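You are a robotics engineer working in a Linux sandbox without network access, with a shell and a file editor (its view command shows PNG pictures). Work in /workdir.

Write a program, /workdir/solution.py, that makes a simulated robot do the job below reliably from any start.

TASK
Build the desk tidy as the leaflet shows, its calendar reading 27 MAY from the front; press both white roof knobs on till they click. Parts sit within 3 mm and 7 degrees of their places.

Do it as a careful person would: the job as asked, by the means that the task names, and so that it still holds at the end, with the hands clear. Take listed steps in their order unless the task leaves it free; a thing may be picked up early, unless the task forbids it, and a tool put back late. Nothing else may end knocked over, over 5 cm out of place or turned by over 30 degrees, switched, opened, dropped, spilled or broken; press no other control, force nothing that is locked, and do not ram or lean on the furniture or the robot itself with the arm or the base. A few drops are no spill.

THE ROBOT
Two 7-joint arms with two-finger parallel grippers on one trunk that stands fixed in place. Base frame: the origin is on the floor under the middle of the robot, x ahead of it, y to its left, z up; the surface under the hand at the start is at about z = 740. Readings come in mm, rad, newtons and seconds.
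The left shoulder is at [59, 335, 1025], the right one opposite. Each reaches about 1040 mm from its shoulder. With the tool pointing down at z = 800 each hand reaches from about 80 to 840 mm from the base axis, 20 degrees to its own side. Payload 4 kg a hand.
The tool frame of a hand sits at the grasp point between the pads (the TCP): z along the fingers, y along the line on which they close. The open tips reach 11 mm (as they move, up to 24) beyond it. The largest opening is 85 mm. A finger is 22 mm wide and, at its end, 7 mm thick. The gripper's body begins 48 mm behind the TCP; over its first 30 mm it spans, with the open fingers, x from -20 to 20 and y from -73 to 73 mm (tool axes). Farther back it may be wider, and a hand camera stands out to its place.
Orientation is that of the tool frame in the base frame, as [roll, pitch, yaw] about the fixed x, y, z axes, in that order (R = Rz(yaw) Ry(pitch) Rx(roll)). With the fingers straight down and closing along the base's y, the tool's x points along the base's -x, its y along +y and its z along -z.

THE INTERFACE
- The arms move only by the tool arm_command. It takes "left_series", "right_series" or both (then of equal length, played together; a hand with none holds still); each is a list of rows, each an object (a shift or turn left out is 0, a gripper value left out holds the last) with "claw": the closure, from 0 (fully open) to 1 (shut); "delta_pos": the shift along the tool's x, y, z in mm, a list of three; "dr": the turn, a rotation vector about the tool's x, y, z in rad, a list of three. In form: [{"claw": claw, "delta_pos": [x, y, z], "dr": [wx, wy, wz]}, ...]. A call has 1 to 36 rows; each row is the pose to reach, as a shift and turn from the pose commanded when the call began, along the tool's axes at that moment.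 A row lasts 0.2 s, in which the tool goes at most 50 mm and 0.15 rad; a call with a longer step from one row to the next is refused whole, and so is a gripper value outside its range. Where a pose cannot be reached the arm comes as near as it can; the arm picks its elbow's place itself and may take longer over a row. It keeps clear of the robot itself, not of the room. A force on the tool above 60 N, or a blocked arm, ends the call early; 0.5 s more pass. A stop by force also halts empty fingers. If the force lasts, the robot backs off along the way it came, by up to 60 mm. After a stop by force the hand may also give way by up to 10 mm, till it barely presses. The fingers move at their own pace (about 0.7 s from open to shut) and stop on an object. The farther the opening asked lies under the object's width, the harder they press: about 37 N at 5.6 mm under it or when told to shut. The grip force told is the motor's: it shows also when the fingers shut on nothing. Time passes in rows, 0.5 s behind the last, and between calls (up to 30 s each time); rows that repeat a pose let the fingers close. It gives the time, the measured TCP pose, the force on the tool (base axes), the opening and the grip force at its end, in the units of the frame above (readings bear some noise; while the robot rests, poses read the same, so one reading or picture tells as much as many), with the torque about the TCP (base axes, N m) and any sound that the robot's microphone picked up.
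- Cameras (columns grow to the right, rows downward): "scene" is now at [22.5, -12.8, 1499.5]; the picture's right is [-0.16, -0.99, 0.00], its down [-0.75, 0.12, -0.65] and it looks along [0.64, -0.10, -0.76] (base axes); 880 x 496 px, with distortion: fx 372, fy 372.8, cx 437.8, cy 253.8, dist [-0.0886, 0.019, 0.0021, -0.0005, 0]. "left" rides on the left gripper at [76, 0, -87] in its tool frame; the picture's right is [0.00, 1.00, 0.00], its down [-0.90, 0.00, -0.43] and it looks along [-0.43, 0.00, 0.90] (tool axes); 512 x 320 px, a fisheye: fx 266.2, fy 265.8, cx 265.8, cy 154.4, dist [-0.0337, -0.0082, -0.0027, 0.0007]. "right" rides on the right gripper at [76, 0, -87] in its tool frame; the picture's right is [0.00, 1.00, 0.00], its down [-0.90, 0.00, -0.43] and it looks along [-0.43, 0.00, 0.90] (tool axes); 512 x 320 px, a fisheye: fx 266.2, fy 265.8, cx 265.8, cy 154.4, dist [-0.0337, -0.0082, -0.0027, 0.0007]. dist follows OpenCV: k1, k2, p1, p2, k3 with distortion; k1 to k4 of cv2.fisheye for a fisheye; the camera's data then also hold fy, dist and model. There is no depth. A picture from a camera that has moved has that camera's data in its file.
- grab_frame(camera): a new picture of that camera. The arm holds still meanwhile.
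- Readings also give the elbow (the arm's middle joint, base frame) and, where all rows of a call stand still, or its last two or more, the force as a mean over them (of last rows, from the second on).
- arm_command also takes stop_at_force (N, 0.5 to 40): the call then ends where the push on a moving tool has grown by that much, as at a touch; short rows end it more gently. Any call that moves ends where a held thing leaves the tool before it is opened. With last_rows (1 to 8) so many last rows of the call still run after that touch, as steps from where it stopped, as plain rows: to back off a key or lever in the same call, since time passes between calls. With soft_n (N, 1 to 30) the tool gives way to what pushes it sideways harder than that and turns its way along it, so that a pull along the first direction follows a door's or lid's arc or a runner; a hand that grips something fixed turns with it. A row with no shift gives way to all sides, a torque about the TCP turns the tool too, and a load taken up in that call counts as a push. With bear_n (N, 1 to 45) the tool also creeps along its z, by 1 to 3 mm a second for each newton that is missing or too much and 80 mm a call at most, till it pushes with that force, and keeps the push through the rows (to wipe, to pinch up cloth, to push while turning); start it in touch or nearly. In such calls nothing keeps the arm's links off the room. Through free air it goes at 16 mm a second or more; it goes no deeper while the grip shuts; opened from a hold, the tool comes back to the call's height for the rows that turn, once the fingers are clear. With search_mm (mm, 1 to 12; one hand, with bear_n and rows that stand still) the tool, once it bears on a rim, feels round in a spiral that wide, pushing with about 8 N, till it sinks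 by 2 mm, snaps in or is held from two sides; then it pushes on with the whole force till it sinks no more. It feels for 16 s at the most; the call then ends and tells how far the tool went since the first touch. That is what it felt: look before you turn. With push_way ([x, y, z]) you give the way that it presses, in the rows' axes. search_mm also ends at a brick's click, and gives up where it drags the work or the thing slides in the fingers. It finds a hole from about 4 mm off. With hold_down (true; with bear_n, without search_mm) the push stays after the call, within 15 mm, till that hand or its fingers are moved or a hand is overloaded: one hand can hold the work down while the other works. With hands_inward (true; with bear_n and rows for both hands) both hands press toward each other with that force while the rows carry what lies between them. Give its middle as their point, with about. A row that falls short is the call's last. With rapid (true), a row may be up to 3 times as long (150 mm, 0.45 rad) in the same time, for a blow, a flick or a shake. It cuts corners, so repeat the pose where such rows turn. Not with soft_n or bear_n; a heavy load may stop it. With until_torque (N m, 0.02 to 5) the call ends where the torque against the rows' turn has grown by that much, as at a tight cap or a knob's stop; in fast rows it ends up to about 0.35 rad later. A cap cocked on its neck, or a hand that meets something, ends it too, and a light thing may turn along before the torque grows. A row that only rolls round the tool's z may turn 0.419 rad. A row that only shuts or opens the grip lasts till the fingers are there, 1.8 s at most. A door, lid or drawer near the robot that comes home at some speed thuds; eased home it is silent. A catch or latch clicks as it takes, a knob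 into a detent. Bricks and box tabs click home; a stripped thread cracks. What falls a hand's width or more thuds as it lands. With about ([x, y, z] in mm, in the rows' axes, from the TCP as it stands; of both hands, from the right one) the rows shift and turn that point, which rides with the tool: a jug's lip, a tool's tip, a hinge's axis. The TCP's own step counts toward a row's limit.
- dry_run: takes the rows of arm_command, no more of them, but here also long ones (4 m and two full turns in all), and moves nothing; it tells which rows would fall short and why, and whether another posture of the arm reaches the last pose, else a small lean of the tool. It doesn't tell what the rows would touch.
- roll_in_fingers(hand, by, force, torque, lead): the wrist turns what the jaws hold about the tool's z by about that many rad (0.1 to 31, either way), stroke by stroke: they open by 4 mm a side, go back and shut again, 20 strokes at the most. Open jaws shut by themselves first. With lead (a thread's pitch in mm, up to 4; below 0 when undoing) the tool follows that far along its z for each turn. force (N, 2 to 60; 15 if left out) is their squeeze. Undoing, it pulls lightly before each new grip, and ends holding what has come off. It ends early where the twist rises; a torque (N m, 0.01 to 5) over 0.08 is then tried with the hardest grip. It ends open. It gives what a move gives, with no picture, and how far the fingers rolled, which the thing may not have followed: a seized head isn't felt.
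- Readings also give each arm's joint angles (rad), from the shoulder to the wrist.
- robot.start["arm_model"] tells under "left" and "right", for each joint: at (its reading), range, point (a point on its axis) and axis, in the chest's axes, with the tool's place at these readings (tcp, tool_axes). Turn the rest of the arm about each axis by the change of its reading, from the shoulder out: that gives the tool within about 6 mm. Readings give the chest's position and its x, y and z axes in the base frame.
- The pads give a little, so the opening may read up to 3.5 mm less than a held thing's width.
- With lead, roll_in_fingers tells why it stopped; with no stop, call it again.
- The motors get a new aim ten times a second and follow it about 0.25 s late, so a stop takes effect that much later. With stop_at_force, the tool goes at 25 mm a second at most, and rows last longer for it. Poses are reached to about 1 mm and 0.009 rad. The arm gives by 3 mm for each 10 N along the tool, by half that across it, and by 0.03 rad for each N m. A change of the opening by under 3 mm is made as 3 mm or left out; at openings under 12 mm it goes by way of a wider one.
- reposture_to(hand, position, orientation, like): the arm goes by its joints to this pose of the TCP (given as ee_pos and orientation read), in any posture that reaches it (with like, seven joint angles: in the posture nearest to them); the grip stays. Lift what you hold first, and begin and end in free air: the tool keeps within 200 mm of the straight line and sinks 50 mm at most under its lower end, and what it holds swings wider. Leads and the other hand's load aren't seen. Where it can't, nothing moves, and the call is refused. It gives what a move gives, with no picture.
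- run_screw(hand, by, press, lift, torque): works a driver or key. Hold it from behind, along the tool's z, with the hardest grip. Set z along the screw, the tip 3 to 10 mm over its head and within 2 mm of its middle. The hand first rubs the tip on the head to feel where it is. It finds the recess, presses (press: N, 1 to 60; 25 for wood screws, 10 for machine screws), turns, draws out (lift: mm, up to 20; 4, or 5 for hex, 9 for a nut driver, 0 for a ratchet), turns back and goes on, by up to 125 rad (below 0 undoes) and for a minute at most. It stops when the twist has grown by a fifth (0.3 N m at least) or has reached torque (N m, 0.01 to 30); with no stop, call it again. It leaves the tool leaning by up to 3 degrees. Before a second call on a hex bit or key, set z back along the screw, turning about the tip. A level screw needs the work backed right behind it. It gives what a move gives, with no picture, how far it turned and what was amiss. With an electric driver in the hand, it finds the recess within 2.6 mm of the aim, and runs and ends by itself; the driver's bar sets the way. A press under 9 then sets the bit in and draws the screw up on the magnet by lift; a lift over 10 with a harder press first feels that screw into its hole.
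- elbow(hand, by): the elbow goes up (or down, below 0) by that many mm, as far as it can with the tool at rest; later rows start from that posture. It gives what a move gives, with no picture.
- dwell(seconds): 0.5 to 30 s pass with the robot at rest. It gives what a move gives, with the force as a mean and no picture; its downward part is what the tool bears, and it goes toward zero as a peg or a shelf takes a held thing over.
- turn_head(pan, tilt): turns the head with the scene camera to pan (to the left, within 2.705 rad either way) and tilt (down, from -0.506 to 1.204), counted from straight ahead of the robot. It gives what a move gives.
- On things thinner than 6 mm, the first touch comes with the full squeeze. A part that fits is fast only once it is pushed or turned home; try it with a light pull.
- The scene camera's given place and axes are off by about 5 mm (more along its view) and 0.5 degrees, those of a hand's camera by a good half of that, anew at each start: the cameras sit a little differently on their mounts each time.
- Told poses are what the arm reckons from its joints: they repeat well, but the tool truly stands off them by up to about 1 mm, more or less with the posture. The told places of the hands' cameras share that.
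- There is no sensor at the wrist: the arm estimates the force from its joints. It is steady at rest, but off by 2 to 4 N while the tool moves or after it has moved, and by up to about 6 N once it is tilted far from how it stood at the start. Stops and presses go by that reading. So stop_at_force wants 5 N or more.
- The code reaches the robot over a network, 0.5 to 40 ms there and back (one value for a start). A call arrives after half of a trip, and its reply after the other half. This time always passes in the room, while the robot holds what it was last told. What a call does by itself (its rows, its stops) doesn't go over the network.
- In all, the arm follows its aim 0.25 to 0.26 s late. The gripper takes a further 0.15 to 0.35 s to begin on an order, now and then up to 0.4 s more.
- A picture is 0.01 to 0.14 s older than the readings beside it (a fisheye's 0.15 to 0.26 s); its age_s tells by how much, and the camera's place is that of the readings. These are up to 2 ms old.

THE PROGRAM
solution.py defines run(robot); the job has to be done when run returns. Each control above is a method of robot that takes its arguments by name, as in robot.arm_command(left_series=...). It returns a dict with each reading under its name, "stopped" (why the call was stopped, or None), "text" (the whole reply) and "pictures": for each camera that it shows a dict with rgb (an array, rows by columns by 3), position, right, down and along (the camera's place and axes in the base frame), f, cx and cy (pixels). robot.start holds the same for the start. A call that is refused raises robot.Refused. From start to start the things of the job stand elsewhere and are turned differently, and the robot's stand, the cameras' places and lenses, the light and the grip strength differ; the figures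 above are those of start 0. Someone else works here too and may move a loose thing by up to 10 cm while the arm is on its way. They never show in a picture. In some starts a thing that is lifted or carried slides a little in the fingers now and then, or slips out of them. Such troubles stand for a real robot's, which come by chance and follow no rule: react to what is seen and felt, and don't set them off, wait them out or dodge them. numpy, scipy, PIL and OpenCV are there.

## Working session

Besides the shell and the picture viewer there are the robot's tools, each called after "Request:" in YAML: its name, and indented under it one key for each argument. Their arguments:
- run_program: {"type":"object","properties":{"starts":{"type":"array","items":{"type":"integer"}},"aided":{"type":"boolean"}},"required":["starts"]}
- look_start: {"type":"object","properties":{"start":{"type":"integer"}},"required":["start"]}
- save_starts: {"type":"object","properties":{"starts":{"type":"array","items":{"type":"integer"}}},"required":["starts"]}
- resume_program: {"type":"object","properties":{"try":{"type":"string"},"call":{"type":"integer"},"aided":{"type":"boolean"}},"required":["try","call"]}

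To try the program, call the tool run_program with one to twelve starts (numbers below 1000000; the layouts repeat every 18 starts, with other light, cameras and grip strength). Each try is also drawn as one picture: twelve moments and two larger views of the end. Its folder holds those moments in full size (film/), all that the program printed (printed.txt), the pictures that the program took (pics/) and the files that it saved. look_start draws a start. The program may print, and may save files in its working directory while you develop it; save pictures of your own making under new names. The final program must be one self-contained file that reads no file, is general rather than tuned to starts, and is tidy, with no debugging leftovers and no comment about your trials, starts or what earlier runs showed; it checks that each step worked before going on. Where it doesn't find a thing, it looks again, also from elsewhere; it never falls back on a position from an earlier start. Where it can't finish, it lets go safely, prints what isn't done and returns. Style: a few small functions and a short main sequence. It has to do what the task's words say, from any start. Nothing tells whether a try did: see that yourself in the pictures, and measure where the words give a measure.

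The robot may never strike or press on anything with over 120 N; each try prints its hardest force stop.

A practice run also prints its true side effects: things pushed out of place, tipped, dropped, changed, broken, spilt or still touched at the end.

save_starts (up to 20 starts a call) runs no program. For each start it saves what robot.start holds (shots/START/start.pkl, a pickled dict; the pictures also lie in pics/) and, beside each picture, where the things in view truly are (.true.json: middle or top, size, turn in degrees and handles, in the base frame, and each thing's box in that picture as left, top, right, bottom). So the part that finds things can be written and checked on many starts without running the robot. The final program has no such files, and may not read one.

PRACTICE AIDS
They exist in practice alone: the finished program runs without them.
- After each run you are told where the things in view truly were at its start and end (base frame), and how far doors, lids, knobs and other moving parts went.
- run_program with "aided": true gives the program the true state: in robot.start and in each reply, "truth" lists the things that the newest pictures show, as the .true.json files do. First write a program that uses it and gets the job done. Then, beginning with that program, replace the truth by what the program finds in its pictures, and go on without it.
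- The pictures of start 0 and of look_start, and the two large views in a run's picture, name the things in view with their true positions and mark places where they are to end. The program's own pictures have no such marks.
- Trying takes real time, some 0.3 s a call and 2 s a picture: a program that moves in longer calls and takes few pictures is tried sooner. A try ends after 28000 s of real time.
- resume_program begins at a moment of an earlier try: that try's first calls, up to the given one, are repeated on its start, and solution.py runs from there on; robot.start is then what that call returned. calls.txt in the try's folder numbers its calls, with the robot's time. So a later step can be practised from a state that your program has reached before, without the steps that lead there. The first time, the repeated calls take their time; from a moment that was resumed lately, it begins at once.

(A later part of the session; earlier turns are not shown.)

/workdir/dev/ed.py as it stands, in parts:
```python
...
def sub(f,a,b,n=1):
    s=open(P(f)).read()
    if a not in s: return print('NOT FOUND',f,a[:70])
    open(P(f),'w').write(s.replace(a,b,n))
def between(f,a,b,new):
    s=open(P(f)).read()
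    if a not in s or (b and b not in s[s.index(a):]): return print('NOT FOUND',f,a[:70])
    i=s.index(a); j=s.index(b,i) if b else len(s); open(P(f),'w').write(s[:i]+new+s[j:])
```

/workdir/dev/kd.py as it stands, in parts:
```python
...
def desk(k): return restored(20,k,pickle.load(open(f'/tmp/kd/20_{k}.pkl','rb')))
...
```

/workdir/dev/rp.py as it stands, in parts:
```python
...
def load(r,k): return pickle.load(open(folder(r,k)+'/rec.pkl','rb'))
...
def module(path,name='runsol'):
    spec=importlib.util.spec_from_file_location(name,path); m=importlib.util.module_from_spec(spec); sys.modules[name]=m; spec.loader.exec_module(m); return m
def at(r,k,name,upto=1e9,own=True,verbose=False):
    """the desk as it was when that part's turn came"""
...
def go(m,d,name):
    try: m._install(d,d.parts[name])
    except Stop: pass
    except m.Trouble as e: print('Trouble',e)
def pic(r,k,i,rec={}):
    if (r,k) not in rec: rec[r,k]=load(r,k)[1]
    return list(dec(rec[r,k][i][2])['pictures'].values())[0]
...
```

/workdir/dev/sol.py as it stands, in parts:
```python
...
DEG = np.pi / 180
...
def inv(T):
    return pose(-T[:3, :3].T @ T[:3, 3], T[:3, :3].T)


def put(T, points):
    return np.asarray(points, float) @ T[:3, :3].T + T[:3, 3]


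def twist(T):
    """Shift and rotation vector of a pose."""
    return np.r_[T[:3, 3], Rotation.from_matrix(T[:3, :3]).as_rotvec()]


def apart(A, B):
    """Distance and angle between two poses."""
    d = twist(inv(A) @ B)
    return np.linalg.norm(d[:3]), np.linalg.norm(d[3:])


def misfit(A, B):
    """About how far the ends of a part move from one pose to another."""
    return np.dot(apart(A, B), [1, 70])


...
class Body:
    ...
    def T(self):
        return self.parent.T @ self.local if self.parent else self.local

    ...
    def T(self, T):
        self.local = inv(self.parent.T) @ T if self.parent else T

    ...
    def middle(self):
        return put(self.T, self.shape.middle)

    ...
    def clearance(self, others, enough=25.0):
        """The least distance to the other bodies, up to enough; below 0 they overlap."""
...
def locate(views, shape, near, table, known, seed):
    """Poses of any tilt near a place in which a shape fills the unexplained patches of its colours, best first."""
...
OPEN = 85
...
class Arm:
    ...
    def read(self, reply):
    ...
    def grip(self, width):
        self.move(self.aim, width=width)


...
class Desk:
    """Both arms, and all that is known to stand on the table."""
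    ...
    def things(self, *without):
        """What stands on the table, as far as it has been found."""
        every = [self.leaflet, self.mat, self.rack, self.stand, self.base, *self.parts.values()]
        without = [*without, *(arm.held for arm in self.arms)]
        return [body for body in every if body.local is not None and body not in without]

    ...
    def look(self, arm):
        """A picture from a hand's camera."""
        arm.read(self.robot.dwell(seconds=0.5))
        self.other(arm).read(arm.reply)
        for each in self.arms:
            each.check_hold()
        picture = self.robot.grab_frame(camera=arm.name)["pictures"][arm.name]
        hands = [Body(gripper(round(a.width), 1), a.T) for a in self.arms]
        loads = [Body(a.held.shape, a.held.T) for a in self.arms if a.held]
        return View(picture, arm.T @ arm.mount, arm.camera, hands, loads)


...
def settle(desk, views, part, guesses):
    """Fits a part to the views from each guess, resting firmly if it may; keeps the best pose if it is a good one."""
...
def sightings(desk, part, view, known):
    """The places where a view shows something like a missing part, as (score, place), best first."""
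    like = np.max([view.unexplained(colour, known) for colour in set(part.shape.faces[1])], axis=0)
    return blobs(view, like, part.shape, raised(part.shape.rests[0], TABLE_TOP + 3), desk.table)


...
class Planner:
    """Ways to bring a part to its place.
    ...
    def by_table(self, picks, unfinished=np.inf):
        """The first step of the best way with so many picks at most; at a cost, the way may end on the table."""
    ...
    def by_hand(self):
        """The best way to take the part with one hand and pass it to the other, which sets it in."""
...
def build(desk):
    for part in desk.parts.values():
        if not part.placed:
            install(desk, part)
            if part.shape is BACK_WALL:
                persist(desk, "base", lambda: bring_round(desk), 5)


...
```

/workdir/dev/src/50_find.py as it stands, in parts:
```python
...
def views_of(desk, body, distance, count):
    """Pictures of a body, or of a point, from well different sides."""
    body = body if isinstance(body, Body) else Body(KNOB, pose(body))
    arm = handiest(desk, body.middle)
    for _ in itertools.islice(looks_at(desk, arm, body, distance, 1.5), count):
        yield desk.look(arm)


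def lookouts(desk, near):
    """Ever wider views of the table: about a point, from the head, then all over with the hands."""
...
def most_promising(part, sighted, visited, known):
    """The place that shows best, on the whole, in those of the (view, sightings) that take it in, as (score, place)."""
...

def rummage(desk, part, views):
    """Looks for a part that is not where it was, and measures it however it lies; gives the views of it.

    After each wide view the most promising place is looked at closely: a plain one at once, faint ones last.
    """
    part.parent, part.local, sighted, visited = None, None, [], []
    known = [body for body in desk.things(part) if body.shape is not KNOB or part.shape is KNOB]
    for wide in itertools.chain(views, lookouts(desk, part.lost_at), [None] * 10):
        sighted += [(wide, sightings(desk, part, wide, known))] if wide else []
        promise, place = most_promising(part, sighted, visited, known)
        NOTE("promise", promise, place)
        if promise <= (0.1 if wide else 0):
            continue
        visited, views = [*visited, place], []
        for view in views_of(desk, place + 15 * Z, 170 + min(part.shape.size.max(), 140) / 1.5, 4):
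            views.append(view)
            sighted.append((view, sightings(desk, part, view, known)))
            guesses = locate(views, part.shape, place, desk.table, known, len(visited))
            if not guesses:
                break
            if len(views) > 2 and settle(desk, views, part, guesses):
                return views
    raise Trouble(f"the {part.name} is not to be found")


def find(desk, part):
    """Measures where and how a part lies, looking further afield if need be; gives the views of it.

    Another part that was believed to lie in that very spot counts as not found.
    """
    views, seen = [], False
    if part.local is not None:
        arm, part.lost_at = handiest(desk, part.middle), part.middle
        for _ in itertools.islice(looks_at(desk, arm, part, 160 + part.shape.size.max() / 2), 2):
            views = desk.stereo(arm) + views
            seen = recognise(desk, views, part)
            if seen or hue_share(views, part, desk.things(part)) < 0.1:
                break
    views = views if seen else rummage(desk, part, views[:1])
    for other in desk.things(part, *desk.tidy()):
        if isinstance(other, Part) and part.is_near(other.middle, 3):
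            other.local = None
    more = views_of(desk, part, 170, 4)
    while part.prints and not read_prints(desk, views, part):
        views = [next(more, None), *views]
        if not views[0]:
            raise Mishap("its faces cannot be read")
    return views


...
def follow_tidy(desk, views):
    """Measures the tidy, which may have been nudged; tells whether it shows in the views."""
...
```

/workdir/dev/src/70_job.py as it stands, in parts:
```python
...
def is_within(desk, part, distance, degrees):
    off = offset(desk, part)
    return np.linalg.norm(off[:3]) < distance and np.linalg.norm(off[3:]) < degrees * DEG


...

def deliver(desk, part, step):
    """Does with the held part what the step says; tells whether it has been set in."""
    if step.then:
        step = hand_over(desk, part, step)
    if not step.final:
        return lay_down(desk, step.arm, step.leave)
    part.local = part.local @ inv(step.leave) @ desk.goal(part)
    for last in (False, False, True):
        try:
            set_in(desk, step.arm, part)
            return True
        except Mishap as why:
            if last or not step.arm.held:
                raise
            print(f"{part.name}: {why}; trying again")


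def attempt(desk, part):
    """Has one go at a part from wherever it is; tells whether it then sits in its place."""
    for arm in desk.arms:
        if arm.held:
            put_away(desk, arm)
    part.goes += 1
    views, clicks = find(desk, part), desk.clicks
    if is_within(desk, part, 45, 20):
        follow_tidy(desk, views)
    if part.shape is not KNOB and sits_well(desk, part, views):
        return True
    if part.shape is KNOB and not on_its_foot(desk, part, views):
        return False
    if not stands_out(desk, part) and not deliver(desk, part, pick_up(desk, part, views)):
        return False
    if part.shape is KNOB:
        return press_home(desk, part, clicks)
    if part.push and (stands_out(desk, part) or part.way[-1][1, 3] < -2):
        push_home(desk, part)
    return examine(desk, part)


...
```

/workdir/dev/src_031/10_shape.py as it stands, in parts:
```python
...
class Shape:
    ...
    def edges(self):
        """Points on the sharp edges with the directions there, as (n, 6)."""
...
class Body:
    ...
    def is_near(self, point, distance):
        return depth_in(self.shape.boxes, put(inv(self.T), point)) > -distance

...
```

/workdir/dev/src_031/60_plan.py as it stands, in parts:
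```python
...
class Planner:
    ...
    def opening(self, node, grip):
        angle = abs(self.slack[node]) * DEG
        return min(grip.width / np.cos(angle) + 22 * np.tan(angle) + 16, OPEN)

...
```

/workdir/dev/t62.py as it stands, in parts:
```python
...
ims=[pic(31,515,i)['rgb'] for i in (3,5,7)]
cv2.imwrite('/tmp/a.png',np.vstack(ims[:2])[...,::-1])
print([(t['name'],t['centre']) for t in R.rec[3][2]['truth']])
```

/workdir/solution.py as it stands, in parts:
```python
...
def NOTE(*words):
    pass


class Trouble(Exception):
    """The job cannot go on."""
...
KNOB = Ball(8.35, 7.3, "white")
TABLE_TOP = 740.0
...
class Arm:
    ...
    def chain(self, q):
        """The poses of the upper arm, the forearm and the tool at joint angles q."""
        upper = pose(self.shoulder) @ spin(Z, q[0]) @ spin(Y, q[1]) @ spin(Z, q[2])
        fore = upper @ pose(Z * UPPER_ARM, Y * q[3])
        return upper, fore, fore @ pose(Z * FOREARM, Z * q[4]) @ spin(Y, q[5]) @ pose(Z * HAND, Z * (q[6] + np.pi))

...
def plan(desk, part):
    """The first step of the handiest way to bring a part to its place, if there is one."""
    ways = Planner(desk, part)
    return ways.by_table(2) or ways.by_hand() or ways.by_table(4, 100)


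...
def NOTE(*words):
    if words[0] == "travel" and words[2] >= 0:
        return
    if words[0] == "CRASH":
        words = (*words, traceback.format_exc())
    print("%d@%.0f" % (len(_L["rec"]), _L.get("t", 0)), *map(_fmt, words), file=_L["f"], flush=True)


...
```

View /workdir/runs/032_start601/film.png

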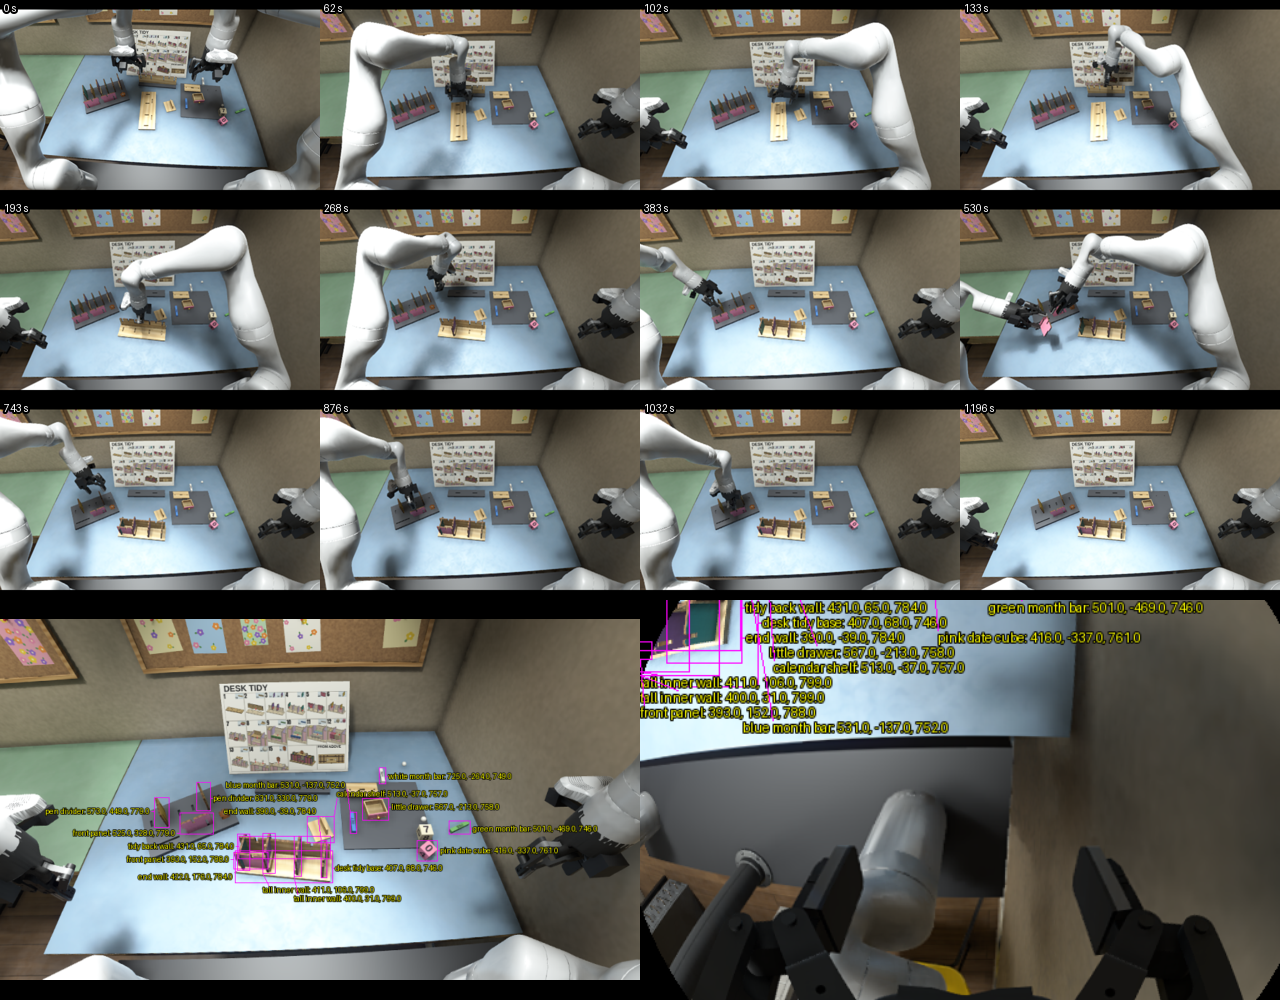

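```bash
cd /workdir/dev; cat > t64.py <<'E'
from rp import *
m,R,d=at(32,601,'right front panel',upto=331)
p=d.parts['right front panel']
print('before',p.T[:3,3],p.home[:3,3],m.misfit(p.T,p.home))
go(m,d,'right front panel')
print(R.i,R.next[0]); print(p.T,p.home,m.misfit(p.T,p.home),p.racked,m.twist(m.inv(p.home)@p.T))
W=m.Planner(d,p)
print('take',np.isfinite(W.take[W.is_start]).sum(),'leave',np.isfinite(W.leave[W.is_goal]).sum())
print(W.by_table(2),W.by_hand(),W.by_table(4,100))
from collections import Counter
print(Counter((k[0],k[1],v) for k,v in W.checked.items()))
for b in d.things(p):
    print(getattr(b,'name',''),b.middle.round(),round(p.clearance([b],60),1))
E
python t64.py; grep -n "left front panel" ../runs/032_start601/log.txt | cut -c1-150; sed -n '/^def flower/,$p' src/15_kit.py; grep -n "RACK = " -A6 src/15_kit.py
```

```text
before [527.17 330.11 744.03] [530.38 330.87 744.03] 3.2965699703030578
331 arm_command
[[  0.43   0.89   0.13 526.76]
 [ -0.9    0.42   0.07 330.39]
 [  0.    -0.15   0.99 744.46]
 [  0.     0.     0.     1.  ]] [[  0.44   0.9    0.   530.38]
 [ -0.9    0.44  -0.   330.87]
 [ -0.    -0.     1.   744.03]
 [  0.     0.     0.     1.  ]] 14.28312958009577 True [-1.14 -3.47  0.44 -0.15 -0.   -0.01]
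take 239 leave 32
None None None
Counter({(True, np.int64(0), np.False_): 131, (False, np.int64(1), True): 14, (False, np.int64(1), np.False_): 2, (False, np.int64(15), True): 2, (False, np.int64(16), True): 1, (False, np.int64(29), np.False_): 1, (False, np.int64(31), True): 1})
 [838.  61. 873.] 60
 [ 567. -242.  743.] 60
 [566. 372. 746.] -5.0
 [687.  46. 746.] 60
 [407.  67. 746.] 60
back wall [430.  64. 784.] 60
left tall wall [411. 104. 799.] 60
right tall wall [400.  30. 799.] 60
left end wall [421. 175. 783.] 60
right end wall [390. -40. 784.] 60
left front panel [392. 150. 787.] 60
left divider [572. 448. 779.] 40.4
right divider [630. 330. 779.] 40.5
drawer [ 566. -215.  758.] 60
shelf [512. -38. 757.] 60
green bar [ 499. -472.  746.] 60
blue bar [ 529. -139.  752.] 60
white bar [ 729. -268.  746.] 60
pink cube [ 415. -342.  758.] 60
cream cube [ 473. -348.  764.] 60
roof [ 658. -186.  749.] 60
left knob [ 533. -364.  753.] 60
right knob [ 787. -362.  747.] 60
flower [564. 254. 768.] 26.3
67:243@431 ===== left front panel
68:250@443 settle left front panel 0.88 0.87 0.92 [483.02 419.76 779.01] [0.01 0.04 1.  ]
69:250@443 plan left front panel left slack 0.00 w 6 final True tilts [15. 15.]
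70:253@448 settle left front panel 0.83 0.77 0.92 [483.34 419.89 778.91] [0.   0.02 1.  ]
77:271@479 settle left front panel 0.85 0.77 0.91 [494.36 428.09 755.74] [0. 1. 0.]
79:271@479 plan left front panel right slack 0.00 w 6 final True tilts [0. 0.]
80:271@479 plan left front panel left slack 0.00 w 70.00 final False tilts [20. 20.]
81:275@496 settle left front panel 0.88 0.77 0.93 [494.43 428.12 755.76] [-0.  1.  0.]
91:324@579 SITS left front panel 0.72 [ 0.64 -0.24  0.53  0.03 -0.21 -0.59]
def flower():
    hearts = [put(spin(Y, k * np.pi / 3), 10 * Z) + 24 * Z for k in range(6)]
    petals = np.vstack([ring(heart, Y, 6.7, 18) for heart in hearts])
    outer = (np.linalg.norm(petals[:, None, :3] - hearts, axis=2).min(1) > 6.6) & (petals[:, 2] > 12.5)
    face = np.vstack([petals[outer & (np.linalg.norm(petals[:, :3] - 24 * Z, axis=1) > 10)], ring(24 * Z, Y, 5.3)])
    return Shape([(-13, 13, -3, 3, 0, 7.5, "orange"), (-9, 9, -3, 3, -6, 0, "orange")], (),
                 [(-6, 6, -3, 3, 7.5, 37, "orange"), (-15.2, 15.2, -3, 3, 16, 32, "orange")],
                 [face + [0, y, 0, 0, 0, 0] for y in (-3, 3)])


def bar(colour):
    return Shape([(-36, 36, -6, 6, -6, 6, colour)])


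def cube(colour):
    return Shape([(-18, 18, -18, 18, -18, 18, colour)])


BASE = Shape([(-130, 130, -46, 46, -13, 0, "wood")],
             [*both((*gap(40.5), -16.3, 8.2, -9, 1)), *both((*gap(108.5), -16.3, 8.2, -9, 1)),
              *both((42.3, 72.8, *gap(24), -9, 1))])
BACK_WALL = Shape([(-123.5, 123.5, -3, 3, 0, 70, "wood"), *both((42.5, 72.5, -3, 3, -8, 0, "wood"))],
                  [c for x, z in ((40.5, 35), (74.5, 52), (108.5, 35)) for c in both((*gap(x), -4, 4, z, 71))])
END_WALL = Shape([(-3, 3, -38, 38, 0, 70, "teal"), (-3, 3, -15, 9, -8, 0, "teal")],
                 [(-4, 4, *gap(-25), 45, 71), (-4, 4, *gap(25), -1, 35)])
DIVIDER = Shape([(-3, 3, -38, 38, 0, 70, "yellow")], [(-4, 4, *gap(y), -1, 52) for y in (-25, 25)])
FRONT_PANEL = Shape([(-43, 43, -3, 3, 45, 70, "pink"), (-36.7, 43, -3, 3, 0, 45, "pink")],
                    [(*gap(28), -4, 4, -1, 45), (*gap(-6), -4, 4, 52, 71)])
DRAWER = Shape([(-31.5, 31.5, -28.5, -24.6, 0, 24, "pink"), (-31.5, 31.5, 25, 28.5, 0, 24, "wood"),
                *both((28, 31.5, -24.6, 25, 0, 24, "wood")), (-28, 28, -24.6, 25, 0, 3.8, "wood")],
               blunt=[(-6, 6, -39.5, -28.5, 6, 18, None)], rim=0)
SHELF = Shape([(-37, 37, -29.5, 29.5, 0, 6, "wood"), (-25, 25, 8.5, 14.4, 6, 34, "wood")])
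ROOF = Shape([(-52, 52, -29, 29, 0, 6, "wood")], [(-9.2, 9.2, *gap(0), -1, 7)],
             curves=[ring([x, 0, z], Z, 2.7, 8) for x in (-40.5, 40.5) for z in (0, 6)])
KNOB = Ball(8.35, 7.3, "white")

TABLE_TOP = 740.0
TABLE = Shape([(-400, 400, -605, 605, -25, 0, "table")], step=25)
WALLS = Shape([(400, 900, -1100, 1100, -100, 1200, None), (-900, 900, -1100, -605, -100, 1200, None)])
LEAFLET = Shape([(0, 2, -215, 215, 0, 308, "paper")], step=12)
MAT = Shape([(-131, 131, -135, 135, 0, 6, "dark")], step=8)
STAND = Shape([(-126, 126, -28, 28, -12, 0, "dark")], step=8)
RACK = Shape([(-136, 136, -126, 48, -12, 0, "dark")], step=8)


57:RACK = Shape([(-136, 136, -126, 48, -12, 0, "dark")], step=8)
58-
59-
```

```bash
cd /workdir/dev; python - <<'E'
from ed import *
sub('60_plan.py','''        angle = abs(self.slack[node]) * DEG
        return min(grip.width / np.cos(angle) + 22 * np.tan(angle) + 16, OPEN)''','''        """How wide the fingers come in: wider where they are askew to the part, or it leans in its holder."""
        part, angle = self.part, abs(self.slack[node]) * DEG
        sway = apart(self.poses[node], part.T)[1] * part.shape.size[2] * (self.is_start[node] and part.racked)
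        return min(grip.width / np.cos(angle) + 22 * np.tan(angle) + max(16, 7 + 2 * sway), OPEN)''')
E
./build.sh; sed -i "s/upto=331)/upto=331,own=False)/" t64.py; python t64.py | sed -n 2p;  python rp.py 32 515 64 100 | cut -c1-130; cat > t65.py <<'E'
from rp import *
rec=load(32,515)[1]
ids=[i for i,c in enumerate(rec) if c[0]=='grab_frame' and 66<i<106]
print(ids)
ims=[cv2.putText(np.ascontiguousarray(pic(32,515,i)['rgb']),str(i),(5,20),0,.7,(255,0,0),2) for i in ids][:12]
ims+= [ims[0]*0]*(12-len(ims))
cv2.imwrite('/tmp/a.png',np.vstack([np.hstack(ims[i:i+3]) for i in range(0,12,3)])[...,::-1])
E
rm -f /tmp/a.png; python t65.py
```

```text
331 reposture_to
64 arm_command right 13 [441.6  62.9 833.1] [180.  -15.   10.3] w5.9 F[ 0.1 -0.7  5.8]  168.0
65 arm_command right 1 [441.4  62.8 833.2] [180.  -15.1  10.4] w5.9 F[ 0.6 -0.9  2.2]  168.7
66 arm_command right 1 [441.4  62.8 833.1] [180.  -15.1  10.3] w12.7 F[ 1.1 -0.9  1.6]  169.8
67 arm_command right 3 [441.2  63.1 866.7] [-179.9  -15.1   10.3] w12.7 F[ 1.5 -1.   2.1]  171.1
68 arm_command right 2 [441.8  62.5 881.3] [-180.   -15.2   10.4] w85.3 F[ 1.8 -1.   1.1]  172.7
69 dwell     173.7
70 grab_frame right    
71 dwell     174.8
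72 grab_frame left    
73 reposture_to right  [ 209.8 -409.8 1049.5] [179.9  -0.1   0.1] w85.3 F[ 0.9 -1.4  1.2]  179.8
74 reposture_to left  [462.9 169.5 926.1] [-179.8   22.5   80.1] w85.3 F[-1.4  0.3 -0.2]  181.6
75 dwell     182.6
76 grab_frame left    
77 arm_command left 2 [412.3 169.4 936. ] [-179.9   22.6   80.1] w85.3 F[-0.4 -0.2  0.5]  183.6
78 dwell     184.6
79 grab_frame left    
80 reposture_to left  [444.1  61.3 861.8] [-178.5   -0.1   10.2] w85.3 F[-0.6  1.1 -0.2]  189.1
81 dwell     190.1
82 grab_frame left    
83 arm_command left 2 [444.3  62.8 861.9] [-179.1   -0.3   10.1] w21.9 F[-0.7  0.3 -0.8]  193.0
84 arm_command left 7 [443.9  63.1 830.6] [-179.1   -0.2   10.1] w21.9 F[-0.6  1.1  0.9]  194.9
85 arm_command left 1 [443.9  62.8 830.6] [-179.2   -0.3   10.2] w5.9 F[-0.5  0.1  0.9]  196.0
86 arm_command left 3 [443.6  63.4 842.2] [-179.1   -0.2   10.1] w5.9 F[ 0.1  0.9 -0.8]  197.1
87 arm_command left 2 [443.   63.  865.5] [-179.1   -0.2   10.1] w5.9 F[ 0.5  0.1 -1. ]  198.1
88 reposture_to left  [445.4  53.6 875.6] [-179.5   -0.1   10.1] w5.9 F[ 0.5  0.8 -0.9]  198.9
89 dwell     199.9
90 grab_frame left    
91 arm_command left 2 [445.2 104.3 884.9] [-179.8   -0.1   10.1] w5.9 F[ 0.5 -0.3 -0.2]  200.8
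92 dwell     201.9
93 grab_frame left    
94 arm_command left 5 [443.9  63.5 857.3] [179.9   0.   10.1] w0.0 F[-0.2  0.2  1.7] stopped in row 204.0
95 arm_command left 1 [443.9  63.5 857.6] [179.9  -0.1  10.1] w85.3 F[-0.2  0.2  1.8]  205.8
96 reposture_to left  [497.1 109.3 938.8] [179.7   7.4  39.7] w85.3 F[-0.7  0.3  0.3]  207.6
97 dwell     208.6
98 grab_frame left    
99 reposture_to left  [441.2 -12.3 936.1] [-164.5    3.7  -53. ] w85.3 F[ 0.  -1.3 -1. ]  212.4
[70, 72, 76, 79, 82, 90, 93, 98, 101, 104]Traceback (most recent call last):
  File "/workdir/dev/t65.py", line 7, in <module>
    cv2.imwrite('/tmp/a.png',np.vstack([np.hstack(ims[i:i+3]) for i in range(0,12,3)])[...,::-1])
                                        ~~~~~~~~~^^^^^^^^^^^^
    return _nx.concatenate(arrs, 1, dtype=dtype, casting=casting)
           ~~~~~~~~~~~~~~~^^^^^^^^^^^^^^^^^^^^^^^^^^^^^^^^^^^^^^^
ValueError: all the input array dimensions except for the concatenation axis must match exactly, but along dimension 0, the array at index 0 has size 496 and the array at index 1 has size 320
```

View /tmp/a.png

```text
The path /tmp/a.png does not exist. Please provide a valid path.
```

```bash
cd /workdir/dev; sed -i "s/np.ascontiguousarray(pic(32,515,i)\['rgb'\])/cv2.resize(pic(32,515,i)['rgb'],(512,320))/; s/66<i<106/66<i<112/" t65.py; rm -f /tmp/a.png; python t65.py
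```

```text
[70, 72, 76, 79, 82, 90, 93, 98, 101, 104, 107, 110]
```

View /tmp/a.png

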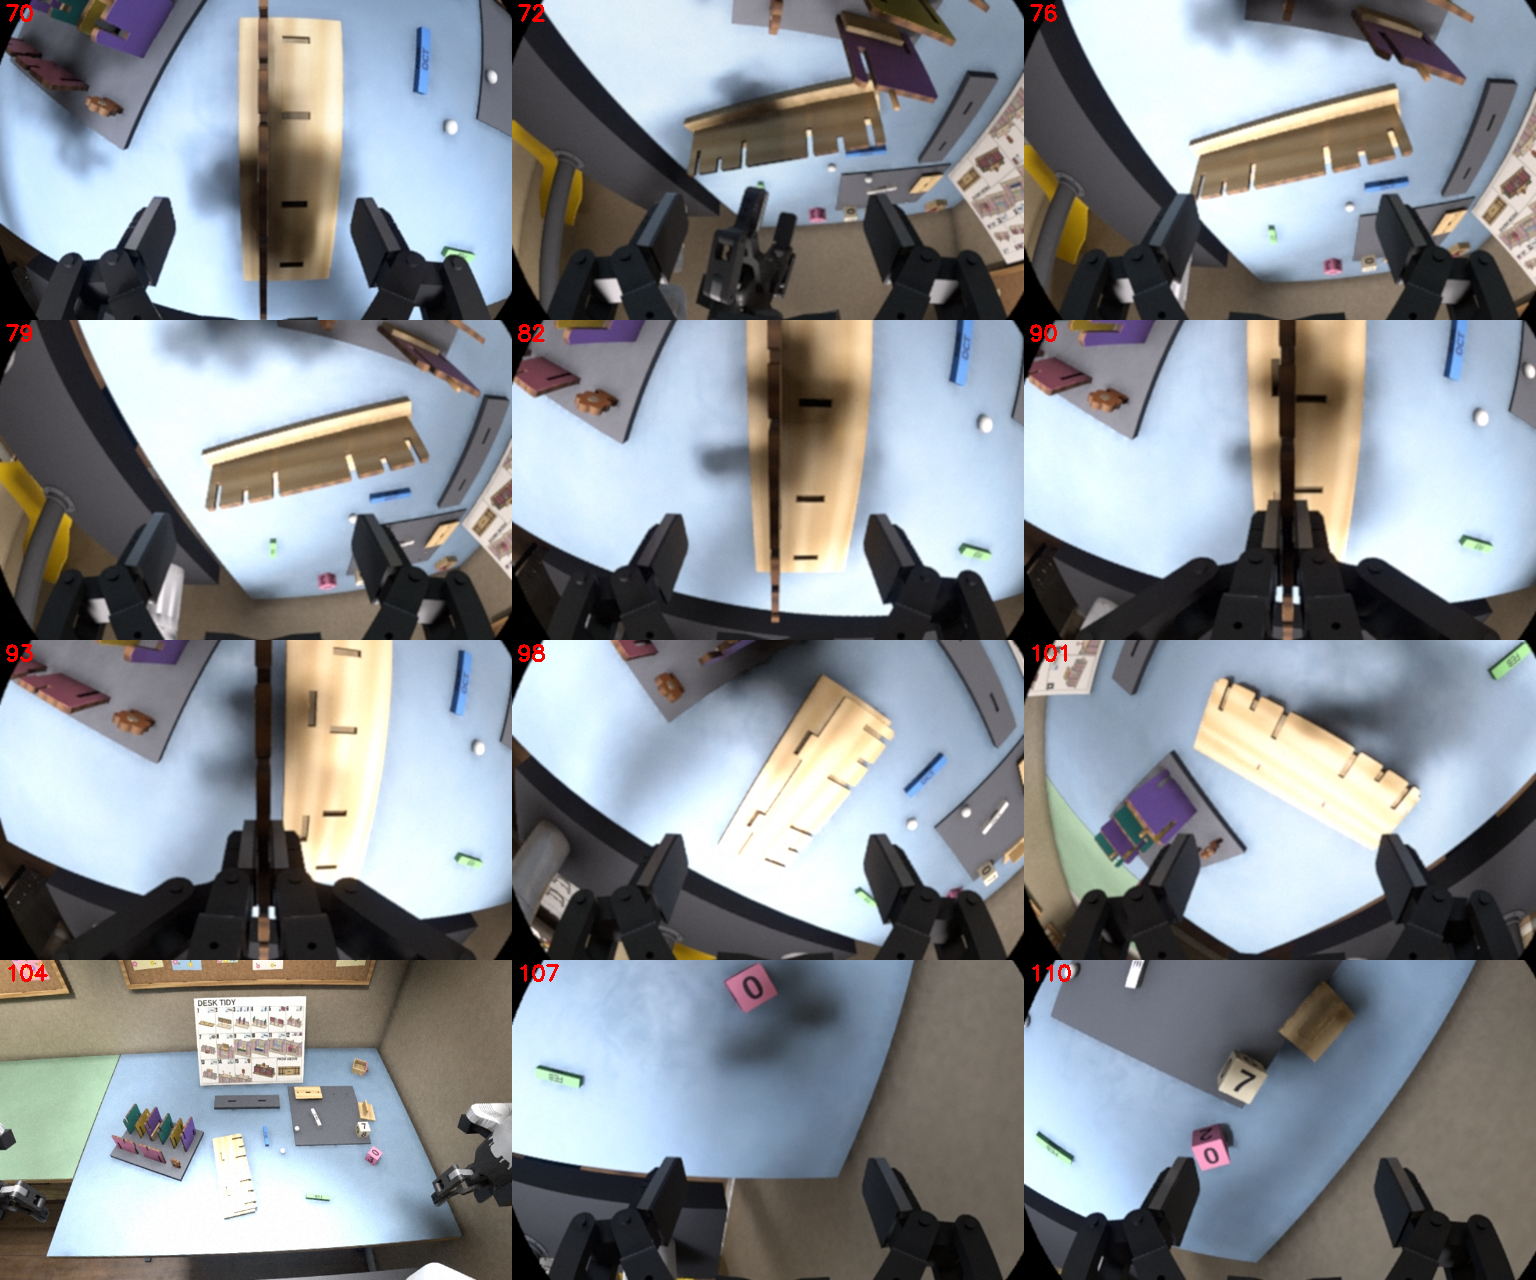

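```bash
cd /workdir/dev; cat > t66.py <<'E'
import glob,re,collections
C=collections.Counter(); n=0
for f in sorted(glob.glob('/workdir/runs/0*/log.txt')):
    r,k=map(int,re.findall(r'(\d+)_start(\d+)',f)[0])
    if r<26: continue
    L=open(f).read().split('\n'); part=None; n+=1
    for i,l in enumerate(L):
        w=l.split()
        if '=====' in l: part=l.split('===== ')[1]
        if 'slipped' in l:
            C[part]+=1
            if part in('back wall','drawer','shelf','roof','flower','cream cube'):
                nxt=next((x for x in L[i:] if ' plan ' in x or ' draw ' in x or 'CRASH' in x or '=====' in x),'')
                j=L.index(nxt,i); st=[x for x in L[i:j] if 'settle' in x]
                tid=[x for x in L[:i] if ' tidy ' in x][-1]
                print('SLIP',r,k,part,w[0],'|',len(st),(st[-1].split(part)[-1] if st else ''),'| base',re.findall(r'\[[^\]]*\]',tid)[-1],'|',nxt[:28])
        if ' SITS ' in l and i+1<len(L) and not any('=====' in x or 'END' in x or ' drag' in x for x in L[i+1:i+3]):
            nxt=next((x for x in L[i:] if ' plan ' in x or ' push ' in x or '=====' in x or ' drag' in x or 'END' in x),'')
            if ' plan ' in nxt: print('   REPICK',r,k,l[:110])
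print(n,C)
E
python t66.py | cut -c1-190
```

```text
SLIP 26 67 back wall 181@380 | 1  0.89 0.85 0.73 [390.25 206.39 743.36] [-0.  1.  0.] | base [629.59  84.94 752.5 ] | 194@405 plan back wall right
SLIP 27 311 flower 943@1533 | 36  0.23 0.17 0.21 [462.6  -79.03 823.65] [-0.8  -0.53 -0.3 ] | base [481.17 -10.05 752.52] | 
SLIP 27 313 flower 1076@1748 | 3  0.67 0.61 0.77 [564.22 254.66 767.46] [-0.01  0.    1.  ] | base [394.68  57.6  753.41] | 1108@1820 plan flower left s
SLIP 27 314 cream cube 721@1173 | 1  0.77 0.52 0.86 [ 563.42 -344.54  763.94] [ 0.  0. -1.] | base [449.3   14.04 752.46] | 734@1199 plan cream cube rig
   REPICK 27 316 629@1001 SITS blue bar 0.83 [-1.86 -0.89  2.    1.69  0.32 -0.68]
SLIP 27 318 roof 994@1570 | 1  0.85 0.70 0.90 [ 835.78 -277.33  756.3 ] [-0.    0.01  1.  ] | base [477.07   4.56 753.5 ] | 1007@1596 plan roof right sl
SLIP 27 320 cream cube 747@1202 | 1  0.84 0.82 0.88 [ 523.12 -129.61  761.09] [0.11 0.99 0.1 ] | base [446.39   5.3  752.18] | 760@1229 plan cream cube lef
SLIP 27 322 back wall 55@145 | 1  0.82 0.72 0.95 [561.74 218.43 750.  ] [-0.04  0.99  0.1 ] | base [450.98 223.86 755.57] | 68@170 plan back wall right 
SLIP 27 322 drawer 557@986 | 1  0.84 0.77 0.67 [ 618.68 -138.3   768.21] [0.22 0.01 0.98] | base [473.73  22.86 752.62] | 570@1014 plan drawer right s
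SLIP 27 322 shelf 627@1112 | 1  0.84 0.82 0.86 [ 483.75 -148.06  759.2 ] [-0. -0.  1.] | base [472.99  24.62 756.63] | 640@1138 plan shelf right sl
SLIP 27 323 shelf 527@888 | 1  0.87 0.75 0.85 [ 653.84 -172.1   762.98] [-0.  0.  1.] | base [450.86  -3.28 752.35] | 540@913 plan shelf right sla
SLIP 27 323 cream cube 866@1496 | 1  0.77 0.57 0.86 [727.6  -37.74 757.95] [-0.  0.  1.] | base [453.21  -4.06 752.03] | 879@1524 plan cream cube rig
SLIP 27 323 roof 935@1613 | 1  0.86 0.70 0.95 [ 760.92 -185.34  755.54] [ 0.   -0.21  0.98] | base [453.28  -3.56 752.43] | 948@1635 plan roof right sla
SLIP 28 406 drawer 462@760 | 1  0.86 0.83 0.76 [ 225.4  -391.23  751.95] [-0. -0.  1.] | base [283.05  26.1  748.72] | 475@786 plan drawer right sl
SLIP 28 406 drawer 507@841 | 1  0.74 0.74 0.78 [ 454.42 -317.16  770.71] [ 0.69 -0.    0.73] | base [283.05  26.1  748.72] | 520@867 plan drawer right sl
SLIP 28 406 drawer 804@1411 | 1  0.87 0.85 0.71 [ 280.99 -372.33  751.82] [-0.  0.  1.] | base [274.74  26.52 752.31] | 817@1438 plan drawer right s
   REPICK 30 501 774@1327 SITS pink cube 0.89 [-1.47 -3.23 -0.17  0.85  0.9  -0.37]
SLIP 30 511 cream cube 745@1194 | 1  0.85 0.71 0.57 [421.3  350.75 757.92] [ 0. -0.  1.] | base [396.9   69.08 752.78] | 758@1225 plan cream cube lef
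   REPICK 32 515 73@175 SITS back wall 0.62 [ 0.07  2.66  1.72  2.21 -0.33  0.02]
SLIP 32 515 back wall 95@204 | 19  0.09 0.06 0.50 [971.78 179.79 795.89] [-0.26  0.62  0.74] | base [448.42  40.27 753.48] | 309@764 CRASH the back wall 
SLIP 32 600 cream cube 819@1412 | 1  0.80 0.72 0.89 [ 665.59 -380.96  764.02] [-0.  0.  1.] | base [480.4    3.42 752.5 ] | 832@1438 plan cream cube lef
   REPICK 32 604 95@175 SITS back wall 0.55 [ 2.46  3.43  2.35  2.92 -0.12 -0.12]
74 Counter({'cream cube': 5, 'left front panel': 4, 'drawer': 4, 'back wall': 3, 'right divider': 3, 'right tall wall': 3, 'pink cube': 3, 'left knob': 3, 'white bar': 3, 'right end wall': 2
```

```bash
cd /workdir/dev; sed -n '/SITS back wall/,+14p' ../runs/032_start604/log.txt | cut -c1-130; cat > t67.py <<'E'
from rp import *
m,R,d=at(32,515,'back wall',upto=309)
V=[]; old=m.Desk.look
def look(s,a):
    v=old(s,a); V.append((R.i,v)); return v
m.Desk.look=look
m.locate_=m.locate
m.NOTE=lambda *w:None
R.upto=105
go(m,d,'back wall')
p=d.parts['back wall']; print(p.lost_at,[i for i,v in V])
views=[v for i,v in V if i>96]
m.NOTE=lambda *w: print(*map(m._fmt,w))
for drop in (1,0):
  known=[b for b in d.things(p) if b is not d.base or not drop]
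  print([ (round(s,2),q.round()) for v in views for s,q in m.sightings(d,p,v,known)[:2]])
  for seed in (1,2,3):
    g=m.locate(views,p.shape,np.r_[p.lost_at[:2],746],d.table,known,seed)
    print([(m.put(T,p.shape.middle).round(),T[2,:3].round(2)) for T in g])
    if g: print(m.settle(d,views,p,g))
    p.local=None
E
python t67.py
```

```text
95@175 SITS back wall 0.55 [ 2.46  3.43  2.35  2.92 -0.12 -0.12]
102@185 settle back wall 0.88 0.88 0.98 [355.89  86.1  782.7 ] [-0.01 -0.01  1.  ]
102@185 tidy 0.70 [0.7] [360.61  63.63 752.27] 11.80
102@185 tidy 0.37 [0.4] [361.86  59.88 752.7 ] 14.39
102@185 tidy 0.70 [0.7] [360.6   63.68 752.32] 11.81
102@185 tidy 0.72 [0.7] [351.45  60.82 751.57] 11.98
102@185 tidy 0.53 [0.5] [359.05  71.12 752.18] 11.73
102@185 tidy 0.79 [0.8] [362.36  55.04 753.39] 11.67
102@185 tidy 0.78 [0.8] [362.23  55.71 754.21] 11.70
102@185 plan back wall left slack 0.00 w 6 final True tilts [1. 0.]
105@190 settle back wall 0.84 0.75 0.97 [355.8   86.5  782.51] [-0.    0.01  1.  ]
108@195 grip 6 6.00
116@201 tidy 0.24 [0.2] [361.52  56.06 753.15] 12.04
116@201 tidy 0.98 [1.] [359.96  62.46 752.69] 11.95
116@201 tidy 0.18 [0.2] [368.05  57.36 753.44] 12.10
150@236 SITS back wall 0.87 [ 0.29  0.81 -0.14  0.58  0.05 -0.04]
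150@236 drag 14 gaps [28, 45, 39, 41, 31] [360.7   26.39 261.84]
150@236 dragging left 16 16 -31.76
155@250 grip 6 6.00
164@262 tidy 0.91 [1.  0.9] [359.28  25.97 752.59] -97.82
164@262 drag 1 gaps [28] [359.28  25.97 -97.82]
164@262 ===== left tall wall
170@269 settle left tall wall 0.78 0.74 0.80 [516.83 313.07 798.07] [0.   0.01 1.  ]
170@269 plan left tall wall left slack 0.00 w 6 final True tilts [0. 0.]
173@273 settle left tall wall 0.79 0.75 0.79 [516.86 312.92 798.1 ] [-0.    0.01  1.  ]
176@280 grip 6 6.00
186@292 tidy 0.82 [0.8 0.9] [360.3   25.92 751.99] -97.76
190@300 tidy 0.82 [0.8 0.8] [360.28  25.9  752.18] -97.75
192@302 held [0.41 0.6  0.6 ] 0.87 [ 1.34 -0.96  0.58 -0.24  0.3   0.26]
195@312 lower (0,0) 1.13 [-2.6  0.6  4.7] None
back wall: it slipped out of the fingers
[443.82  63.41 810.07] [38, 41, 44, 54, 57, 61, 63, 71, 73, 77, 80, 83, 91, 94, 99, 102]
[(np.float32(0.53), array([452.,  48., 746.])), (np.float32(0.47), array([455.,  18., 746.])), (np.float32(0.64), array([461.,  33., 746.])), (np.float32(0.28), array([344.,  96., 746.]))]
locate 1.80
[(array([451.,  27., 754.]), array([ 0.05,  1.  , -0.03])), (array([457.,  29., 754.]), array([-0.  ,  1.  , -0.05])), (array([458.,  28., 753.]), array([-0.01,  1.  ,  0.02])), (array([457.,  32., 763.]), array([-0.1 , -0.99, -0.04]))]
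settle back wall 0.58 0.47 0.75 [451.2   26.24 757.41] [ 0.01  1.   -0.02]
True
locate 1.80
[(array([451.,  27., 754.]), array([ 0.05,  1.  , -0.03])), (array([458.,  28., 752.]), array([-0.  ,  1.  ,  0.01])), (array([458.,  28., 754.]), array([ 0.  ,  1.  , -0.05])), (array([456.,  32., 763.]), array([-0.09, -1.  , -0.04]))]
settle back wall 0.58 0.47 0.76 [451.2   26.24 757.41] [ 0.01  1.   -0.02]
True
locate 1.80
[(array([451.,  27., 753.]), array([ 0.05,  1.  , -0.01])), (array([457.,  28., 754.]), array([-0.  ,  1.  , -0.07])), (array([457.,  33., 763.]), array([-0.09, -1.  , -0.03])), (array([458.,  30., 759.]), array([-0.05, -1.  , -0.03]))]
settle back wall 0.58 0.47 0.75 [451.2   26.22 757.41] [ 0.01  1.   -0.01]
True
[(np.float32(0.09), array([464., -51., 746.])), (np.float32(0.08), array([488.,  -6., 746.])), (np.float32(0.05), array([611., 543., 746.])), (np.float32(0.05), array([632., 534., 746.]))]
locate 0.16
[(array([451.,  20., 758.]), array([-0.04, -0.98, -0.18])), (array([451.,  20., 755.]), array([-0.06, -0.99, -0.11])), (array([452.,  20., 753.]), array([-0.06, -1.  , -0.04])), (array([453.,  23., 757.]), array([-0.02, -0.99, -0.12]))]
settle back wall 0.59 0.47 0.75 [451.19  26.06 757.37] [-0.01 -1.   -0.01]
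True
locate 0.14
[(array([450.,  20., 749.]), array([-0.03, -1.  ,  0.03])), (array([452.,  20., 753.]), array([-0.06, -1.  , -0.04])), (array([453.,  20., 755.]), array([-0.04, -0.99, -0.12])), (array([453.,  21., 753.]), array([ 0.03,  0.99, -0.1 ]))]
settle back wall 0.58 0.47 0.75 [451.19  26.21 757.41] [-0.01 -1.   -0.01]
True
locate 0.13
[(array([454.,  23., 755.]), array([-0.03, -1.  , -0.09])), (array([453.,  21., 749.]), array([0.04, 1.  , 0.01])), (array([455.,  23., 754.]), array([ 0.  , -1.  ,  0.02])), (array([448.,  22., 749.]), array([-0.04,  1.  , -0.  ]))]
settle back wall 0.59 0.47 0.75 [451.19  26.04 757.32] [-0.01 -1.   -0.01]
True
```

```bash
cd /workdir/dev; python - <<'E'
from ed import *
between('50_find.py','def rummage(','def find(desk','''def close_look(desk, part, place, known, sighted):
    """Measures a part that lies anyhow near a place, and adds to the sightings; gives the views if it is there."""
    views = []
    for view in views_of(desk, place + 15 * Z, 170 + min(part.shape.size.max(), 140) / 1.5, 4):
        views.append(view)
        sighted.append((view, sightings(desk, part, view, known)))
        guesses = locate(views, part.shape, place, desk.table, known, len(sighted))
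        if not guesses:
            return None
        if len(views) > 2 and settle(desk, views, part, guesses):
            return views


def rummage(desk, part, views):
    """Looks for a part that is not where it was, and measures it however it lies; gives the views of it.

    After each wide view the most promising place is looked at closely: a plain one at once, faint ones last.
    A wooden part does not stand out from the base, so if it was lost over that, it is sought there by its edges.
    """
    part.parent, part.local, sighted, visited = None, None, [], []
    known = [body for body in desk.things(part) if body.shape is not KNOB or part.shape is KNOB]
    under = np.r_[part.lost_at[:2], TABLE_TOP + 6] if part.lost_at is not None else None
    on_base = "wood" in part.shape.colours and under is not None and desk.base.is_near(under, 30)
    for count, wide in enumerate(itertools.chain(views, lookouts(desk, part.lost_at), [None] * 10)):
        sighted += [(wide, sightings(desk, part, wide, known))] if wide else []
        promise, place = most_promising(part, sighted, visited, known)
        NOTE("promise", promise, place)
        found = None
        if promise > (0.1 if wide else 0):
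            visited.append(place)
            found = close_look(desk, part, place, known, sighted)
        if not found and on_base and count == 3:
            found = close_look(desk, part, under, [body for body in known if body is not desk.base], [])
        if found:
            return found
    raise Trouble(f"the {part.name} is not to be found")


''')
sub('70_job.py','''    if is_within(desk, part, 45, 20):
        follow_tidy(desk, views)
''','''    if is_within(desk, part, 45, 20):
        measure_together(desk, part, views)
''')
sub('70_job.py','''def deliver(desk, part, step):''','''def measure_together(desk, part, views):
    """Measures the tidy and a part at it, in the views of the part and in others that show the base well."""
    views = [*views_of(desk, desk.base, 230, 2), *views]
    follow_tidy(desk, views)
    if part.shape is not KNOB:
        settle(desk, views, part, [part.T])


def deliver(desk, part, step):''')
E
grep -n "def is_near" -A4 src/10_shape.py; grep -n "def exposure" -A10 src/10_shape.py; ./build.sh
cat >> t67.py <<'E'
m2=module('/workdir/solution.py','cur')
m.NOTE=lambda *w: print(*map(m._fmt,w))
m.settle(d,views,p,g)
print(m.plan(d,p) is not None)
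E
python t67.py | tail -4
```

```text
168:    def is_near(self, point, distance):
169-        return depth_in(self.shape.boxes, put(inv(self.T), point)) > -distance
170-
171-    def hides(self, points, eye):
172-        """Which points this body hides from the eye."""
182:    def exposure(self, eyes, others):
183-        """How much of this body's faces shows from each eye, as a share of the most that does."""
184-        faces = self.shape.faces[0][::1 + len(self.shape.faces[0]) // 200]
185-        points, normals = put(self.T, faces[:, :3]), faces[:, 3:] @ self.T[:3, :3].T
186-        near = [self, *(other for other in others if self.clearance([other], 150) < 150)]
187-        areas = np.array([np.maximum(normals @ unit(eye - self.middle), 0)
188-                          @ ~np.any([body.hides(points, eye) for body in near], axis=0) for eye in eyes])
189-        return areas / max(areas.max(), 1e-9)
190-
191-    def clearance(self, others, enough=25.0):
192-        """The least distance to the other bodies, up to enough; below 0 they overlap."""
handover 2.98 [370.96 418.98 888.08]
plan back wall right slack 0.00 w 6 final True tilts [15. 15.]
plan back wall left slack 0.00 w 70.00 final False tilts [19. 19.]
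True
```

```bash
cd /workdir/dev; cat build.sh; ls *.py *.sh | tr '\n' ' '; grep -l "RESUME" *.py *.sh; cat res.py 2>/dev/null
```

```text
#!/bin/bash
# usage: build.sh [extra dev file]
cd /workdir/dev; cat src/*.py > sol.py; cat sol.py ${1:-tail.py} > ../solution.py
a1.py build.sh collect.py cs.py cs2.py cs3.py ds.py ed.py es.py hole.py hues.py hv.py judge.py kb.py kd.py kv.py kz.py lg.sh lib0.py mklay.py mock.py pv.py resume.py rp.py same.py slides.py sol.py stats.py strip.py sv.py t1.py t10.py t11.py t12.py t13.py t14.py t15.py t2.py t20.py t21.py t22.py t23.py t24.py t25.py t26.py t27.py t28.py t29.py t3.py t30.py t31.py t32.py t33.py t34.py t35.py t36.py t37.py t38.py t39.py t4.py t40.py t41.py t42.py t43.py t44.py t45.py t46.py t47.py t48.py t5.py t50.py t51.py t52.py t53.py t54.py t55.py t6.py t60.py t61.py t62.py t63.py t64.py t65.py t66.py t67.py t7.py t8.py t9.py tail.py tv.py util.py x1.py x2.py x3.py x4.py resume.py
tail.py
```

```bash
cd /workdir/dev; cat resume.py; sed -n 1,4p ../runs/032_start515/calls.txt; sed -n 94,98p ../runs/032_start515/calls.txt | cut -c1-120
```

```text
# resume.py run start "part name" [experiment file]: builds ../solution.py to go on from that part
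import sys,pickle,base64,subprocess
from rp import folder,load
r,k,name=int(sys.argv[1]),int(sys.argv[2]),sys.argv[3]
states,old=pickle.load(open(folder(r,k)+'/states.pkl','rb')); n,state=states[name]
start=old[1] if old else load(r,k)[0]
start={a:b for a,b in start.items() if a not in('truth',)}; start['pictures']={c:{a:b for a,b in p.items() if a!='rgb'} for c,p in start['pictures'].items()}
subprocess.run(['./build.sh','tail.py'])
with open('../solution.py','a') as f:
    f.write('\nimport base64\nRESUME = pickle.loads(base64.b64decode(%r))\n'%base64.b64encode(pickle.dumps((state,start))))
    for x in sys.argv[4:]: f.write(open(x).read())
print('call',n, 'refused before:',sum(isinstance(c[2],str) for c in load(r,k)[1][:n]))
1 6.9 s reposture_to
2 13.5 s reposture_to
3 14.6 s turn_head
4 14.6 s grab_frame
94 201.9 s grab_frame
95 204.0 s arm_command
96 205.8 s arm_command
97 207.6 s reposture_to
98 208.6 s dwell
```

```bash
cd /workdir/dev; cat > x5.py <<'E'

STOP_AFTER = "left tall wall"
def experiment(desk):
    p = desk.parts["back wall"]
    p.local, p.lost_at = None, np.array([443.8, 63.4, 810.])
    for a in desk.arms:
        a.aim = a.T
    build(desk)
E
python resume.py 32 515 "back wall" x5.py
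```

```text
call 35 refused before: 0
```

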